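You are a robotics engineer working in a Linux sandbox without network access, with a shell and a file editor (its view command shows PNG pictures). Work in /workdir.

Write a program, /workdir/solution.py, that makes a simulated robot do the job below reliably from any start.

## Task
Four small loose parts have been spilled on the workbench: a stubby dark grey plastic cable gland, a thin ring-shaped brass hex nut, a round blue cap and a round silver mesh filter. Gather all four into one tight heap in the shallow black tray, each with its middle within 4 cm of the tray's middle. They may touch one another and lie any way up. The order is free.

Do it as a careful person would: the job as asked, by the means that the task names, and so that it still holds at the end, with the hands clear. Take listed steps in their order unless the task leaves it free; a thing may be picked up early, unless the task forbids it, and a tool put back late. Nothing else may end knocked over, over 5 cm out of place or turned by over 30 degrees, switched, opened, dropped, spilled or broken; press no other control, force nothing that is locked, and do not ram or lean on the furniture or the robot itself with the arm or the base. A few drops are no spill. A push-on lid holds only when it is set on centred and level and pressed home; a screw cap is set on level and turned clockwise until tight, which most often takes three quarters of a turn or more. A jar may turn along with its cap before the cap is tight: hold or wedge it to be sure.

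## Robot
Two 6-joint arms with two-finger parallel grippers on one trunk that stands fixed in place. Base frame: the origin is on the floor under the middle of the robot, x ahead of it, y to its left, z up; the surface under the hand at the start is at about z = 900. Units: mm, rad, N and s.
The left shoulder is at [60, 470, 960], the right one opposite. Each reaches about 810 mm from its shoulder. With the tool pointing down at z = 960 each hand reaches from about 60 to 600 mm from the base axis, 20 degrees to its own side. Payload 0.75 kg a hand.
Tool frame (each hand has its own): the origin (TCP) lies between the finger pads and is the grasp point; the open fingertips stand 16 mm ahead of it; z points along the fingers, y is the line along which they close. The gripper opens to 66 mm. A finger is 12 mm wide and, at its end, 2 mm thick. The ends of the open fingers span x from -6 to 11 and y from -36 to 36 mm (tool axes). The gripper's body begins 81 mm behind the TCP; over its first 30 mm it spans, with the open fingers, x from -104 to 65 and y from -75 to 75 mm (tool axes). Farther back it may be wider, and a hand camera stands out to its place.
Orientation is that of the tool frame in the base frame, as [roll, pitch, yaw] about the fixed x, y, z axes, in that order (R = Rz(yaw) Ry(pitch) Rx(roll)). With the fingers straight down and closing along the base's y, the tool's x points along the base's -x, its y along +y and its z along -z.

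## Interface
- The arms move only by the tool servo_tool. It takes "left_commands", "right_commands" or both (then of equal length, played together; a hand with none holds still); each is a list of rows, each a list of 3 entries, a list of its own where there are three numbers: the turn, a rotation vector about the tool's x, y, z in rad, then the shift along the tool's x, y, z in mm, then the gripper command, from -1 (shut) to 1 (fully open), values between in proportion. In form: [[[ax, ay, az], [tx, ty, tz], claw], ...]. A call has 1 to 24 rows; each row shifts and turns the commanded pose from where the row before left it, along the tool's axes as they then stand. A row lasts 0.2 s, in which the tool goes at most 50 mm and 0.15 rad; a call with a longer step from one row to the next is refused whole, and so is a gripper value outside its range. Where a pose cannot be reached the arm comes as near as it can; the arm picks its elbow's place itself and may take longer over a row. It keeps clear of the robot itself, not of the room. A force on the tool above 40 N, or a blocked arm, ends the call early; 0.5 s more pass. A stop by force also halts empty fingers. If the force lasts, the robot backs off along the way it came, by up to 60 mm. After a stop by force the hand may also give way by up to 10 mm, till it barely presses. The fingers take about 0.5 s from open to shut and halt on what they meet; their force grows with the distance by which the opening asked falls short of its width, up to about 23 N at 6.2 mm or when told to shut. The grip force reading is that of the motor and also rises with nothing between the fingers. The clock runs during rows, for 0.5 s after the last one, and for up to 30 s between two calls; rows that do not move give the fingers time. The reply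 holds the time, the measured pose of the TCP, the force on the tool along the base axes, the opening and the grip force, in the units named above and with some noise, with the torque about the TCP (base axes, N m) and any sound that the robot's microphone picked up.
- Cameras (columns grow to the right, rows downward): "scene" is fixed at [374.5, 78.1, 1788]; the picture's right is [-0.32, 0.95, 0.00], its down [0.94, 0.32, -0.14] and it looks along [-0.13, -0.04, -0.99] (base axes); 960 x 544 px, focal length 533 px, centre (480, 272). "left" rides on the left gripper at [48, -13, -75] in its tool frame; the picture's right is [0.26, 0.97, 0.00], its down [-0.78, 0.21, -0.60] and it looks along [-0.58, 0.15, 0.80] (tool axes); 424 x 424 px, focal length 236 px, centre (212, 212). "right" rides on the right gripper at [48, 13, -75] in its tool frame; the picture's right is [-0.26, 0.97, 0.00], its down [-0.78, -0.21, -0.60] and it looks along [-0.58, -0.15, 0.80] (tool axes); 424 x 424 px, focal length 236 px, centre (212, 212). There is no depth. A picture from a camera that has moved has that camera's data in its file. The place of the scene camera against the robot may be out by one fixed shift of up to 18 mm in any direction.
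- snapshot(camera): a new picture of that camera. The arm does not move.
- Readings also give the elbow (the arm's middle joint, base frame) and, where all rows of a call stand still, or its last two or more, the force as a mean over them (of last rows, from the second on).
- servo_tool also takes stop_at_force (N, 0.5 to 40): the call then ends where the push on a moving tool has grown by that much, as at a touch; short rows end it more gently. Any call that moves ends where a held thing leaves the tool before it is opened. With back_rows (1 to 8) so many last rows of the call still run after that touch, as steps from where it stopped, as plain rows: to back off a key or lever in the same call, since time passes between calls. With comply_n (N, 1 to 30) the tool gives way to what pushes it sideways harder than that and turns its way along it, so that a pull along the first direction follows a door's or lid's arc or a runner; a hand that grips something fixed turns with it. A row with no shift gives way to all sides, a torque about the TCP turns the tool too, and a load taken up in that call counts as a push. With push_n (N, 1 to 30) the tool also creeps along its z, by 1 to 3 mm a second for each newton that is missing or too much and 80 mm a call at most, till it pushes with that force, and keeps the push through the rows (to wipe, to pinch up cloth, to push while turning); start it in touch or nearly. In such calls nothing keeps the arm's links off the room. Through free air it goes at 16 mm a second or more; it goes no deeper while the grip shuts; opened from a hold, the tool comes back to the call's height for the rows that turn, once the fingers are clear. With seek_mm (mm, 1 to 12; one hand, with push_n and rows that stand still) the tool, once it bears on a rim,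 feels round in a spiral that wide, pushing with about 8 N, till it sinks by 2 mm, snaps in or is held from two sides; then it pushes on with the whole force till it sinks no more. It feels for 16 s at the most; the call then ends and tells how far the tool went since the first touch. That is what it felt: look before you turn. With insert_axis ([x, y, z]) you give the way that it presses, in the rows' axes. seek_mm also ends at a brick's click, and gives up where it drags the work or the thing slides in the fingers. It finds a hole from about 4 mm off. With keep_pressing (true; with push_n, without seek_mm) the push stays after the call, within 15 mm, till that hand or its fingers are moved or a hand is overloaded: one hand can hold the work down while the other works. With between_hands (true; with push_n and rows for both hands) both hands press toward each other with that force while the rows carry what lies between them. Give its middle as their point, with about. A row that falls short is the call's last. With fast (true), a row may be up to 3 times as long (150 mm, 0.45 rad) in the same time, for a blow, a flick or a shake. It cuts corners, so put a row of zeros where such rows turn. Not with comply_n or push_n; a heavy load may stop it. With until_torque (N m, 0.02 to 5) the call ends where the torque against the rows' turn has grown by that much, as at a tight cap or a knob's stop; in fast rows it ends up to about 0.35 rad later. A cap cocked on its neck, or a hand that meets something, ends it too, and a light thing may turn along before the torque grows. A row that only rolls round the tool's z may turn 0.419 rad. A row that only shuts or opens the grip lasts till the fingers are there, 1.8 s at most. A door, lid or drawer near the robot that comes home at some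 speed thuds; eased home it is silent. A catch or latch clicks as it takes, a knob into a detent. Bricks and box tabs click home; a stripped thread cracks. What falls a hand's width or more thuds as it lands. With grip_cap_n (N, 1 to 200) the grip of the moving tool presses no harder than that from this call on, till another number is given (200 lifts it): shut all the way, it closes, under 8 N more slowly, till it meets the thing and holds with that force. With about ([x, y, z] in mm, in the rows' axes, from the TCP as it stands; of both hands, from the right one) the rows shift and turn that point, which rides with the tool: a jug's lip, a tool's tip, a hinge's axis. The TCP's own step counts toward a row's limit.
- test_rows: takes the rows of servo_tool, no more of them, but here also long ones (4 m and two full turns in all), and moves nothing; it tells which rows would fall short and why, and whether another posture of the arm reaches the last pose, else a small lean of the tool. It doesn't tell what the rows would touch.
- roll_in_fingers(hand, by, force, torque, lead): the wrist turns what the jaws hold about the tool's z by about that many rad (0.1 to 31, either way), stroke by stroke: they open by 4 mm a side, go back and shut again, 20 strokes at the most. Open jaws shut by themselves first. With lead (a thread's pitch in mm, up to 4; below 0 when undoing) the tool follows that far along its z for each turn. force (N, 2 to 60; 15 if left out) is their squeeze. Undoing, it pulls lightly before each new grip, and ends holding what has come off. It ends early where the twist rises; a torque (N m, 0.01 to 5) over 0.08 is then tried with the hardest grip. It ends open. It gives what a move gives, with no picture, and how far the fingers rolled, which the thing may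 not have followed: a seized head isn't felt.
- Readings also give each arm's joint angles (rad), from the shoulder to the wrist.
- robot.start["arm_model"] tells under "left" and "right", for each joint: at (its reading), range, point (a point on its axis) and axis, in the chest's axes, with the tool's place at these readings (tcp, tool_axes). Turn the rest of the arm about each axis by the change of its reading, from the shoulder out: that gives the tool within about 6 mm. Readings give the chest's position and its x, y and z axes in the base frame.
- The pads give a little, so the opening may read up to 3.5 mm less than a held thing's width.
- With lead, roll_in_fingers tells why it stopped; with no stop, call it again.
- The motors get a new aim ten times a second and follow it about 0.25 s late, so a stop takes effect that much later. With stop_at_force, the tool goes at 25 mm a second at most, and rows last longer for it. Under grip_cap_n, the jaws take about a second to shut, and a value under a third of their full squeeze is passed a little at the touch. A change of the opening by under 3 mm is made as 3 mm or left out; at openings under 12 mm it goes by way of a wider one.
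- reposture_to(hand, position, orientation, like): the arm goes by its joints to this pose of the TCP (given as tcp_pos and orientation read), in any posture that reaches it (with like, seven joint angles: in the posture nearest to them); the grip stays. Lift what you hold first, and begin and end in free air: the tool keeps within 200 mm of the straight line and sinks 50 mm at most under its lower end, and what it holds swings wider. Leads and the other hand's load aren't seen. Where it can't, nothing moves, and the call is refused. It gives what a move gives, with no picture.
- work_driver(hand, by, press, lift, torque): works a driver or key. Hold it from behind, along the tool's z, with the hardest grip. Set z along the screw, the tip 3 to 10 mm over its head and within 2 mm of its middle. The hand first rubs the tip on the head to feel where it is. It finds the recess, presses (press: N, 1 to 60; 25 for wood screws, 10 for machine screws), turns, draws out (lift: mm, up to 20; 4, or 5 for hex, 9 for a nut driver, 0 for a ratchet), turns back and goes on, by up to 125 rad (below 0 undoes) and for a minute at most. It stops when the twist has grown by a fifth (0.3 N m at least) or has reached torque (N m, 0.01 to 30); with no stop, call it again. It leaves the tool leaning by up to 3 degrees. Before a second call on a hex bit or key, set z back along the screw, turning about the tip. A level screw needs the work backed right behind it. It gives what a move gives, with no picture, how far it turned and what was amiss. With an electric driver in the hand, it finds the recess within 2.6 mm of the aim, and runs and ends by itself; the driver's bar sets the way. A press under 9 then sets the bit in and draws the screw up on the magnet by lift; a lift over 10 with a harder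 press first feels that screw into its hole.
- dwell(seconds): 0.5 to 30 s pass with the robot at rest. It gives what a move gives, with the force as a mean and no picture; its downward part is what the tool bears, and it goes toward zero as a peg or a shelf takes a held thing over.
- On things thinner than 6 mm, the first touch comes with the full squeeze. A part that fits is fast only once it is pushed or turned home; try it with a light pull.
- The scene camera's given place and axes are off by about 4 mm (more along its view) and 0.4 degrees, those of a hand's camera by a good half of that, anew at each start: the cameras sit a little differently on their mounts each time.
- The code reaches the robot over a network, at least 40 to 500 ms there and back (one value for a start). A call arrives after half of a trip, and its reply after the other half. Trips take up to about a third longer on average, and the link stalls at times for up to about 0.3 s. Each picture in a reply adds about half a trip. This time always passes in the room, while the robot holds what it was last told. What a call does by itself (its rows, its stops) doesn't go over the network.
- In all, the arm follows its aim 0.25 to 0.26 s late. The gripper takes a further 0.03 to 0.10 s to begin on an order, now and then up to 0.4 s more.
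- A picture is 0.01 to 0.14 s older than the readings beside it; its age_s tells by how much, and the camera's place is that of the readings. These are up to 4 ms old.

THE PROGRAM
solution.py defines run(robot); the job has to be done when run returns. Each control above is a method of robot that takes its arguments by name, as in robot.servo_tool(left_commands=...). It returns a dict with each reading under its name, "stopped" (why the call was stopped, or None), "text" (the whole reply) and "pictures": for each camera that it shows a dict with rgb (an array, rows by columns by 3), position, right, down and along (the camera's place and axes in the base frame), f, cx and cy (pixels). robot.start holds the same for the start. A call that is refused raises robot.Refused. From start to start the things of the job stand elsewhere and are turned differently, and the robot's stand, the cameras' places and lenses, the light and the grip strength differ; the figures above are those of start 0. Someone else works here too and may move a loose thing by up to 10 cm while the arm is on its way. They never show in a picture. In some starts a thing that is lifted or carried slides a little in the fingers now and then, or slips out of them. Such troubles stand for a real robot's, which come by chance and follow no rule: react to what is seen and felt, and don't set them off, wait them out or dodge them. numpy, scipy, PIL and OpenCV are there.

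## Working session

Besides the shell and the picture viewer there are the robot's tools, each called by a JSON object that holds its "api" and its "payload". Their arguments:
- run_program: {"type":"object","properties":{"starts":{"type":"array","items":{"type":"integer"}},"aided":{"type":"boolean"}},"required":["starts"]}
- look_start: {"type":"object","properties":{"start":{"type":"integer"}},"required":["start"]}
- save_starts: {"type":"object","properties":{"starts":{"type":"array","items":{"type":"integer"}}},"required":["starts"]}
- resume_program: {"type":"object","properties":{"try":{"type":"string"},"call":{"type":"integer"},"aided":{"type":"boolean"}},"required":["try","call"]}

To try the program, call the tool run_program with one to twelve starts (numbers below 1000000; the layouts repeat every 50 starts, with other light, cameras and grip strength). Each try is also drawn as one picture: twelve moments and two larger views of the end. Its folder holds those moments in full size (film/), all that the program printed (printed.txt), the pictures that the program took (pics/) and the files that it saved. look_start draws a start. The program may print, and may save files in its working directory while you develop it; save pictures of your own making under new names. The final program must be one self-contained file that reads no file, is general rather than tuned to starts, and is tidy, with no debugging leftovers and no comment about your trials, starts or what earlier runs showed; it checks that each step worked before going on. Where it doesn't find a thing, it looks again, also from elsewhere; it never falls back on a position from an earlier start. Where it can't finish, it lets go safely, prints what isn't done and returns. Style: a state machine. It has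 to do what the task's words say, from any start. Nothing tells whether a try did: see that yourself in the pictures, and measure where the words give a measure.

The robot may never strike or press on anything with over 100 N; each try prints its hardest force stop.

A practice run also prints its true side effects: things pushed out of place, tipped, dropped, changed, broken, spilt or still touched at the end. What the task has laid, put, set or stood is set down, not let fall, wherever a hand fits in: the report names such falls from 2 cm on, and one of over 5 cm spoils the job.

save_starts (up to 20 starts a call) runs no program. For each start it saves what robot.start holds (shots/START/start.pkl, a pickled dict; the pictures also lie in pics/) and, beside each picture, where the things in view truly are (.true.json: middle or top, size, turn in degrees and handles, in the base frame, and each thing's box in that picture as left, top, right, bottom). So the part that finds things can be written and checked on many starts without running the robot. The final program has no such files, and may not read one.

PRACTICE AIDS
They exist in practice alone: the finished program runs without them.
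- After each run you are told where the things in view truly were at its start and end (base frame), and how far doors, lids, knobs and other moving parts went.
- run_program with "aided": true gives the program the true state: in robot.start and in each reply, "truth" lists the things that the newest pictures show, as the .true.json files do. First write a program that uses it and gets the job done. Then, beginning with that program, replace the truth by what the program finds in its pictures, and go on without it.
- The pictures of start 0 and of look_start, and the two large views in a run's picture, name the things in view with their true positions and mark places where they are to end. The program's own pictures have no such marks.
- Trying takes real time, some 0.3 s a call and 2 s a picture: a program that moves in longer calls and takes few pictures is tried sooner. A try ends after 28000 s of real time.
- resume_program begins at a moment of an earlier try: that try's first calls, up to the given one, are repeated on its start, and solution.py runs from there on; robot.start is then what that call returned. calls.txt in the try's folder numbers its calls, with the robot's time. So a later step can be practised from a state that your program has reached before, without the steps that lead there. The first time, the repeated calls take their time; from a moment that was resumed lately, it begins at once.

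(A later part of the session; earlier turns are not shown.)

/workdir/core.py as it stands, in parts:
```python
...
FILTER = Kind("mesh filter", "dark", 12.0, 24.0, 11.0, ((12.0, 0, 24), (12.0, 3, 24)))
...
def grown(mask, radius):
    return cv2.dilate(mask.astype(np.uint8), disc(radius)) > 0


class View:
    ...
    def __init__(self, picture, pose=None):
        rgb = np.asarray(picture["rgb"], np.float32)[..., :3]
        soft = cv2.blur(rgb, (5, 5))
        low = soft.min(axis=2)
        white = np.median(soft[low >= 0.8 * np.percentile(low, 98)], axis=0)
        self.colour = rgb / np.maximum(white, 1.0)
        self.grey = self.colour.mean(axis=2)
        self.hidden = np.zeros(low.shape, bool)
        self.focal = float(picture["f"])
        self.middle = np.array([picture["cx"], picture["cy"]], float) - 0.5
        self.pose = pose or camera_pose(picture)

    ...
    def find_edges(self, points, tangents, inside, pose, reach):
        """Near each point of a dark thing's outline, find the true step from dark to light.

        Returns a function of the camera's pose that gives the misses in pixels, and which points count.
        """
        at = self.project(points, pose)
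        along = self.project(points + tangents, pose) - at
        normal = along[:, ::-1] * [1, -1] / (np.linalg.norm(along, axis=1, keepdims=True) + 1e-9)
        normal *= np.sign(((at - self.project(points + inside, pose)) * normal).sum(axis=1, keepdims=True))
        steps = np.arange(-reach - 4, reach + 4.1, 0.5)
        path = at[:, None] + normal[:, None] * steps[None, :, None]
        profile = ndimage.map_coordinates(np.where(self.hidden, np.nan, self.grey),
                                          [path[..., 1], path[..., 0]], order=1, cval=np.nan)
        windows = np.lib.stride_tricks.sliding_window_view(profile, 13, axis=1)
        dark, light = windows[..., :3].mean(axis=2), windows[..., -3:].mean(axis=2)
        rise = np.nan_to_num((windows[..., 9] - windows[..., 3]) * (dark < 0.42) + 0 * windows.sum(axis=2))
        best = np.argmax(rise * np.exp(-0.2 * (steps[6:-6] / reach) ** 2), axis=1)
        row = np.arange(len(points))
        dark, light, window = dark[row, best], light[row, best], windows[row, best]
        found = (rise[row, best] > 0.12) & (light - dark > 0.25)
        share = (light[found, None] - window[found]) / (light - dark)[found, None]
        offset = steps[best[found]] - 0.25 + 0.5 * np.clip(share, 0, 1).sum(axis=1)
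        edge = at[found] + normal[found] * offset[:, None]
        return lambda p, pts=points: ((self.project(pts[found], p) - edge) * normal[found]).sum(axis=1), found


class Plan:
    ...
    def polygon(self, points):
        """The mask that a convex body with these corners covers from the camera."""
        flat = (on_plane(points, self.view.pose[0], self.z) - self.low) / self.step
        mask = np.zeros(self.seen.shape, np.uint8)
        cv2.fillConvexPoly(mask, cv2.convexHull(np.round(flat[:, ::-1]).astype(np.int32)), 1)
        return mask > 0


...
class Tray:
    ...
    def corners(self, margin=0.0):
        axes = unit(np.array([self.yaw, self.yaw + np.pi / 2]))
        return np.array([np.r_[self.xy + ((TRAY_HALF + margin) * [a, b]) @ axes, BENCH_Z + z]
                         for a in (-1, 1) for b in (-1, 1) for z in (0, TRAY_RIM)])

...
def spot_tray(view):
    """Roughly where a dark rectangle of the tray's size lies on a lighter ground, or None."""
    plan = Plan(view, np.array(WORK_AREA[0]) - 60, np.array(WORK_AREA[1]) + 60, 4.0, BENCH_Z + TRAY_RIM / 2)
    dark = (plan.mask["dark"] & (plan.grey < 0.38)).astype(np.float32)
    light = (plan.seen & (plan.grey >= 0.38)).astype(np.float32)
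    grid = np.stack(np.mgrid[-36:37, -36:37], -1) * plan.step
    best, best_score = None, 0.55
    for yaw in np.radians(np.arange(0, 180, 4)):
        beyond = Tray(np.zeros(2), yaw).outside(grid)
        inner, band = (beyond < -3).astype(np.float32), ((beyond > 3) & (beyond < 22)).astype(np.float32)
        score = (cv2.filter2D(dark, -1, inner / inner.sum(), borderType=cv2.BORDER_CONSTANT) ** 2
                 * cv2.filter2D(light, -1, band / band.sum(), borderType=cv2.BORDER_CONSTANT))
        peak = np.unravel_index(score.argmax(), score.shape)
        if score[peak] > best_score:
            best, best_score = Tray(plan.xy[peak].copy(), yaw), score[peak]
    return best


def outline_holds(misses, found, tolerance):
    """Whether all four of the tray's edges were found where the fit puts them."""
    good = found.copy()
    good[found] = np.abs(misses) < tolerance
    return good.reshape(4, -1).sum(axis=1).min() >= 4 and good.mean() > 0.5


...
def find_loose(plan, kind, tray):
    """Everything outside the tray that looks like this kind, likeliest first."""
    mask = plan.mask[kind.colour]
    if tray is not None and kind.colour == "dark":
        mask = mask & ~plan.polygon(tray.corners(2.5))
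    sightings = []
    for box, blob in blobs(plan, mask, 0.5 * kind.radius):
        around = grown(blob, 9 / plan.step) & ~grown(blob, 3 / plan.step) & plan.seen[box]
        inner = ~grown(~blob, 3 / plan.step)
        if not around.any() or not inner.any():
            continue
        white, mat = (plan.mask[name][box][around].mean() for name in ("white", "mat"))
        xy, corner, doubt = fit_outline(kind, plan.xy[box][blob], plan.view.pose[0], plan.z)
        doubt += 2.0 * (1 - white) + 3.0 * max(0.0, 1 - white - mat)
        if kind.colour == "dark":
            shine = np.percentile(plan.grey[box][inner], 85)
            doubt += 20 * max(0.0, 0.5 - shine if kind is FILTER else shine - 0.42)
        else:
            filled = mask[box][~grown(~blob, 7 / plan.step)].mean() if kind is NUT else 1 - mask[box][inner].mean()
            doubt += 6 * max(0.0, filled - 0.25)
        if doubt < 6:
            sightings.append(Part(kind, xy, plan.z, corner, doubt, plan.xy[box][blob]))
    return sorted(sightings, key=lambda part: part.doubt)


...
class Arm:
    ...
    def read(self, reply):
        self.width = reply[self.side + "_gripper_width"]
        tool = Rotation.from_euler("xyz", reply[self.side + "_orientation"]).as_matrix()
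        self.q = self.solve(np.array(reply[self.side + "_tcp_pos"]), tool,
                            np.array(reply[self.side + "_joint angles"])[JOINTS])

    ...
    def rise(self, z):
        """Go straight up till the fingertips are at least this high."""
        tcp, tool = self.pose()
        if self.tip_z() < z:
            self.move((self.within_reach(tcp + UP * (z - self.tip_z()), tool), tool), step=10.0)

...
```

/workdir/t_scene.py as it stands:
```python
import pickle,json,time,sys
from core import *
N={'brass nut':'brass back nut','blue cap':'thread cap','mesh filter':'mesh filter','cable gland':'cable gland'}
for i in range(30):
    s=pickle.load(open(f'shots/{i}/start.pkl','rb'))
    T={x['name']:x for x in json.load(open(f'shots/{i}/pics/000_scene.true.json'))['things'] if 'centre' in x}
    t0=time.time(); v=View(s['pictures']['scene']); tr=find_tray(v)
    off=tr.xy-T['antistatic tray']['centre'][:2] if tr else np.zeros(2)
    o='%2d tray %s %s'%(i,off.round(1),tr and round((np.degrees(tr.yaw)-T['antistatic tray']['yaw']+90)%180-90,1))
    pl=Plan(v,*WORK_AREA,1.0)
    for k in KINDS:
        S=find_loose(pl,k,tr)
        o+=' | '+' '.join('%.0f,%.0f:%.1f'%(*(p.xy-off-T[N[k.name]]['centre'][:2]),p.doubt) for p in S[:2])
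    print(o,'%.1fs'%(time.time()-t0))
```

View /workdir/shots/25/pics/000_scene.png

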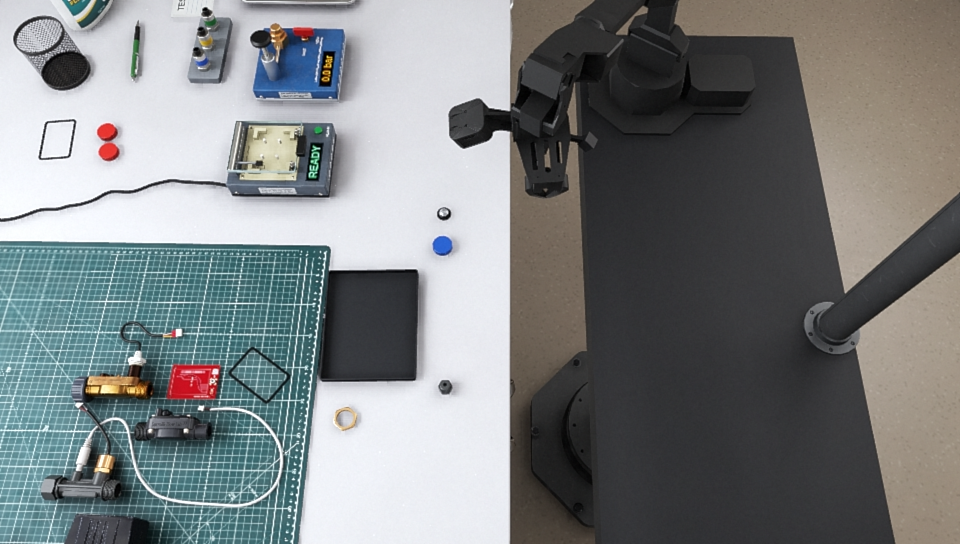

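View /workdir/shots/26/pics/000_scene.png

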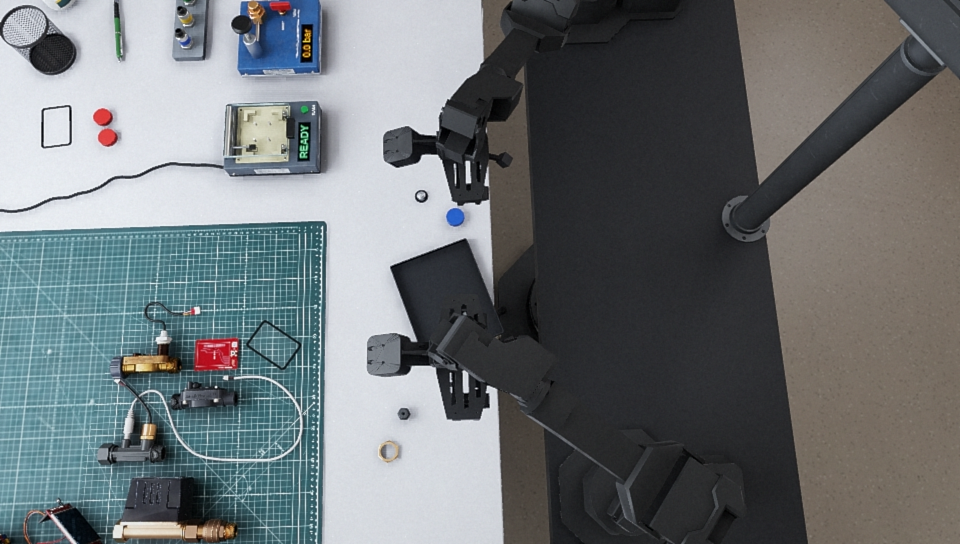

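View /workdir/shots/6/pics/000_scene.png

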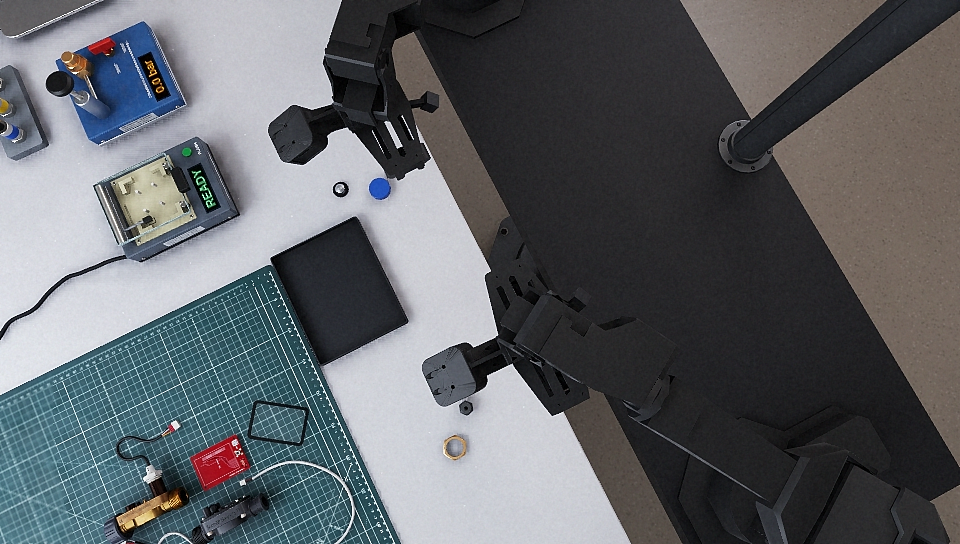

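```bash
cd /workdir; python - <<'EOF'
import re
s=open('core.py').read()
s=s.replace("""        self.grey = self.colour.mean(axis=2)
        self.hidden = np.zeros(low.shape, bool)""","""        self.light = self.colour[..., 1]
        self.hidden = np.zeros(low.shape, bool)""")
s=s.replace("np.where(self.hidden, np.nan, self.grey)","np.where(self.hidden, np.nan, self.light)")
s=s.replace("found = (rise[row, best] > 0.12) & (light - dark > 0.25)","found = (rise[row, best] > 0.08) & (light - dark > 0.16)")
s=s.replace('''    """Whether all four of the tray's edges were found where the fit puts them."""''','''    """Whether at least three of the tray's edges were found where the fit puts them."""''')
s=s.replace("return good.reshape(4, -1).sum(axis=1).min() >= 4 and good.mean() > 0.5","return np.sort(good.reshape(4, -1).sum(axis=1))[1] >= 8 and good.mean() > 0.5")
s=s.replace("""    light = (plan.seen & (plan.grey >= 0.38)).astype(np.float32)""","""    light = (plan.seen & (plan.grey >= 0.38) | plan.mask["mat"]).astype(np.float32)""")
s=s.replace("""    if tray is not None and kind.colour == "dark":
        mask = mask & ~plan.polygon(tray.corners(2.5))
""","""    if kind.colour == "dark":
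        mask = mask & ~plan.polygon(tray.corners(2.5))
""")
s=s.replace("""            doubt += 20 * max(0.0, 0.5 - shine if kind is FILTER else shine - 0.42)
""","""            doubt += 20 * max(0.0, 0.5 - shine if kind is FILTER else shine - 0.42)
            doubt += 30 * (plan.mask["brass"] | plan.mask["blue"])[box][blob].mean()
""")
open('core.py','w').write(s)
EOF
sed -i 's/S=find_loose(pl,k,tr)/S=find_loose(pl,k,tr or Tray(np.zeros(2),0))/' t_scene.py; python t_scene.py
python - <<'EOF'
import json
for i in (0,5,11):
    T=json.load(open(f'/workdir/shots/{i}/pics/000_scene.true.json'))['things']
    for x in T:
        if 'centre' in x and (abs(x['centre'][1])>350 or x['centre'][0]<650): print(i,x['name'],x['centre'],x['size'])
EOF
```

```text
 0 tray [-4.3 -2.9] 0.2 | -2,3:0.8 | -3,-0:1.1 | -1,-2:0.4 56,281:2.7 | 2,2:1.4 0.7s
 1 tray [7.  1.2] 0.0 | 0,2:1.2 | -1,-1:0.7 | -0,-3:0.5 105,404:2.1 | -0,3:2.1 137,263:4.7 0.7s
 2 tray [-7.   6.6] 0.3 | -0,2:1.2 | -1,0:0.7 | 0,-1:0.4 -164,270:3.6 | -1,1:0.9 315,382:4.8 0.7s
 3 tray [-2.8 -2.6] -0.2 | -1,4:1.1 | -0,-2:0.9 | 0,-4:0.7 -153,229:4.6 | -3,1:1.3 0.5s
 4 tray [-6.5 -4.6] 0.1 | 0,4:1.2 |  | 1,-8:0.7 -19,536:4.5 | -2,3:2.1 0.5s
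 5 tray [ 1.8 -1.2] -0.4 | -1,4:0.7 | -3,-5:0.7 | -2,-4:0.6 42,348:3.4 | 0,3:0.9 0.5s
 6 tray [  4.  -10.4] 0.5 | -2,6:0.6 | -2,-3:1.2 | -1,-3:0.4 -28,375:5.5 | -3,4:1.9 0.5s
 7 tray [-8.8  1.2] 0.3 | 2,3:1.2 | -2,-5:0.6 | -1,-6:0.8 329,792:5.8 | -2,4:0.9 272,224:4.8 0.5s
 8 tray [ 1.2 -1. ] -0.4 | 1,3:1.2 | -2,-0:0.9 | -1,-3:0.4 100,333:2.2 | 1,2:2.0 0.5s
 9 tray [-3.3  6.5] 0.3 | -1,3:1.1 |  | -1,-4:0.4 110,381:3.9 | -1,3:0.9 0.4s
10 tray [-1.8  1.9] 0.6 | -1,2:1.1 | 0,-2:0.9 | -1,-4:0.2 142,449:3.1 | 1,2:0.7 0.4s
11 tray [7.3 5.5] 0.4 | -1,1:1.4 | 0,-1:0.6 | 0,-1:0.9 -35,327:2.3 | -2,1:2.7 0.4s
12 tray [-8.6  2.2] 0.0 | 2,5:1.0 | -1,-5:0.8 | 3,-5:0.9 -32,452:3.3 | 0,6:1.3 0.5s
13 tray [-5.5 -3.4] -0.2 | 1,3:1.1 | -1,1:0.7 | -2,-2:0.7 -98,515:3.3 | 0,3:1.3 0.5s
14 tray [  1.1 -11.9] -0.2 | 0,2:1.2 | -1,-3:0.9 | -0,-3:1.2 -52,465:3.4 | -0,3:1.1 384,-66:4.6 0.5s
15 tray [  4.7 -11.7] -0.2 | 1,5:0.9 | -2,-4:2.7 | 82,448:2.6 303,478:4.3 | -2,4:1.5 0.5s
16 tray [-8.1 11.6] 0.4 | 0,5:1.3 | 1,-3:0.7 | 2,-4:0.4 -98,527:4.6 | -2,5:0.9 0.5s
17 tray [2.2 1.9] 0.2 | -2,2:1.1 | 0,-2:0.6 | 2,-2:0.9 74,392:2.0 | -2,1:2.5 0.7s
18 tray [6.  7.7] 0.0 | -0,1:1.1 | -0,-1:1.7 | 0,-1:0.6 -94,507:4.2 | -0,1:1.1 252,179:3.1 0.5s
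19 tray [ 9.2 -1. ] 0.1 | 2,4:1.2 |  | 0,-3:0.7 26,275:3.4 | 1,2:1.3 -162,152:5.6 0.5s
20 tray [-2.8  3.5] 0.5 | 0,2:1.5 | -1,-1:0.5 | -0,-2:0.7 -34,464:3.2 | -0,2:1.9 231,261:4.0 0.6s
21 tray [-0.3 -5.8] 0.1 | -1,2:0.8 | -2,-3:0.8 | -2,-2:0.4 36,193:3.2 | -2,1:0.9 0.6s
22 tray [ 3.1 -7.7] -0.4 | 1,3:1.1 | -0,-1:1.2 | -0,-2:1.2 95,145:4.1 | 0,3:1.1 0.7s
23 tray [-7.5 -5.2] 0.0 | -0,-0:1.0 | -1,-1:0.6 | -0,-1:0.5 -31,529:3.5 | -0,0:1.0 0.6s
24 tray [-7.8 -7.8] -0.1 | 0,0:1.0 | -1,-0:0.5 | 131,554:3.4 | 0,1:1.4 0.6s
25 tray [  4.8 -11. ] -0.5 | 1,1:1.0 | -2,-2:0.6 | -3,-2:1.3 -14,290:3.7 | -1,2:1.2 0.6s
26 tray [-4.  -9.1] 0.2 | 1,4:1.1 | -0,-2:0.9 | 0,-2:0.9 35,376:3.5 | 1,3:1.5 274,-34:4.5 0.6s
27 tray [-6.5  1.9] -0.2 | 2,2:1.2 | 0,-2:0.8 | -1,-3:0.5 13,520:3.4 | 0,3:1.0 0.6s
28 tray [ -7.5 -10.4] 0.0 | 0,3:1.1 | -1,-2:0.5 | -0,-2:1.0 -128,317:3.0 | -2,1:2.3 0.5s
29 tray [-6.2  0.2] 0.0 | 2,4:1.1 | -3,-1:0.6 | -2,1:0.7 47,53:3.3 | -1,1:1.4 0.6s
0 brass back nut [353.0, 208.0, 903.0] [31.0, 36.0, 6.0]
0 cable gland [488.0, 226.0, 910.0] [19.0, 22.0, 20.0]
0 thread cap [283.0, 2.0, 905.0] [31.0, 30.0, 11.0]
0 mesh filter [434.0, -52.0, 905.0] [24.0, 24.0, 11.0]
0 antistatic tray [437.0, 72.0, 906.0] [176.0, 140.0, 12.0]Traceback (most recent call last):
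  File "<stdin>", line 5, in <module>
KeyError: 'size'
```

```bash
cd /workdir; python - <<'EOF'
s=open('core.py').read()
s=s.replace("""            doubt += 30 * (plan.mask["brass"] | plan.mask["blue"])[box][blob].mean()
""","""            doubt += 30 * (plan.mask["brass"] | plan.mask["blue"])[box][grown(blob, 4 / plan.step)].mean()
""")
open('core.py','w').write(s)
EOF
python t_scene.py | cut -d'|' -f4,5
python - <<'EOF'
import json
for i in (0,5,11):
    T=json.load(open(f'/workdir/shots/{i}/pics/000_scene.true.json'))['things']
    print(i,[(x['name'],x.get('centre'),x.get('size')) for x in T if 'centre' in x and (abs(x['centre'][1])>380 or 540<x['centre'][0]<700)])
EOF
```

```text
 -1,-2:0.4 56,281:2.7 | 2,2:1.4 0.5s
 -0,-3:0.5 105,404:2.1 | -0,3:2.1 137,263:4.7 0.4s
 0,-1:0.4 -164,270:3.6 | -1,1:0.9 315,382:4.8 0.4s
 0,-4:0.7 -153,229:4.6 | -3,1:1.3 0.5s
 1,-8:0.7 -19,536:4.5 | -2,3:2.1 0.4s
 -2,-4:0.6 42,348:3.4 | 0,3:0.9 0.4s
 -1,-3:0.4 -28,375:5.5 | -3,4:1.9 0.5s
 -1,-6:0.8 329,792:5.8 | -2,4:0.9 272,224:4.8 0.5s
 -1,-3:0.4 100,333:2.2 | 1,2:2.0 0.5s
 -1,-4:0.4 110,381:3.9 | -1,3:0.9 0.4s
 -1,-4:0.2 142,449:3.1 | 1,2:0.7 0.4s
 0,-1:0.9 -35,327:2.3 | -2,1:2.7 0.4s
 3,-5:0.9 -32,452:3.3 | 0,6:1.3 0.4s
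 -2,-2:0.7 -98,515:3.3 | 0,3:1.3 0.5s
 -0,-3:1.2 -52,465:3.4 | -0,3:1.1 384,-66:4.6 0.5s
 82,448:2.6 303,478:4.3 | -2,4:1.5 0.5s
 2,-4:0.4 -98,527:4.6 | -2,5:0.9 0.5s
 2,-2:0.9 74,392:2.0 | -2,1:2.5 0.5s
 0,-1:0.6 -94,507:4.2 | -0,1:1.1 252,179:3.1 0.4s
 0,-3:0.7 26,275:3.4 | 1,2:1.3 -162,152:5.6 0.5s
 -0,-2:0.7 -34,464:3.2 | -0,2:1.9 231,261:4.0 0.5s
 -2,-2:0.4 36,193:3.2 | -2,1:0.9 0.5s
 -0,-2:1.2 95,145:4.1 | 0,3:1.1 0.5s
 -0,-1:0.5 -31,529:3.5 | -0,0:1.0 0.5s
 131,554:3.4 | 0,1:1.4 0.5s
 -3,-2:1.3 -14,290:3.7 | -1,2:1.2 0.5s
 0,-2:0.9 35,376:3.5 | 1,3:1.5 274,-34:4.5 0.5s
 -1,-3:0.5 13,520:3.4 | 0,3:1.0 0.5s
 -0,-2:1.0 -128,317:3.0 | -2,1:2.3 0.5s
 -2,1:0.7 47,53:3.3 | -1,1:1.4 0.5s
0 [('flash button', [577.0, -193.0, 943.0], None), ('programmer lid', [649.0, -150.0, 959.0], None), ('board programmer', [635.0, -150.0, 927.0], [124.0, 160.0, 55.0]), ('display lens', [628.0, 212.0, 904.0], [80.0, 54.0, 2.0])]
5 [('display lens', [678.0, 162.0, 904.0], [80.0, 54.0, 2.0]), ('flash button', [627.0, -243.0, 943.0], None)]
11 [('flash button', [577.0, -193.0, 943.0], None), ('programmer lid', [649.0, -150.0, 959.0], None), ('board programmer', [635.0, -150.0, 927.0], [124.0, 160.0, 55.0]), ('display lens', [628.0, 212.0, 904.0], [80.0, 54.0, 2.0])]
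```

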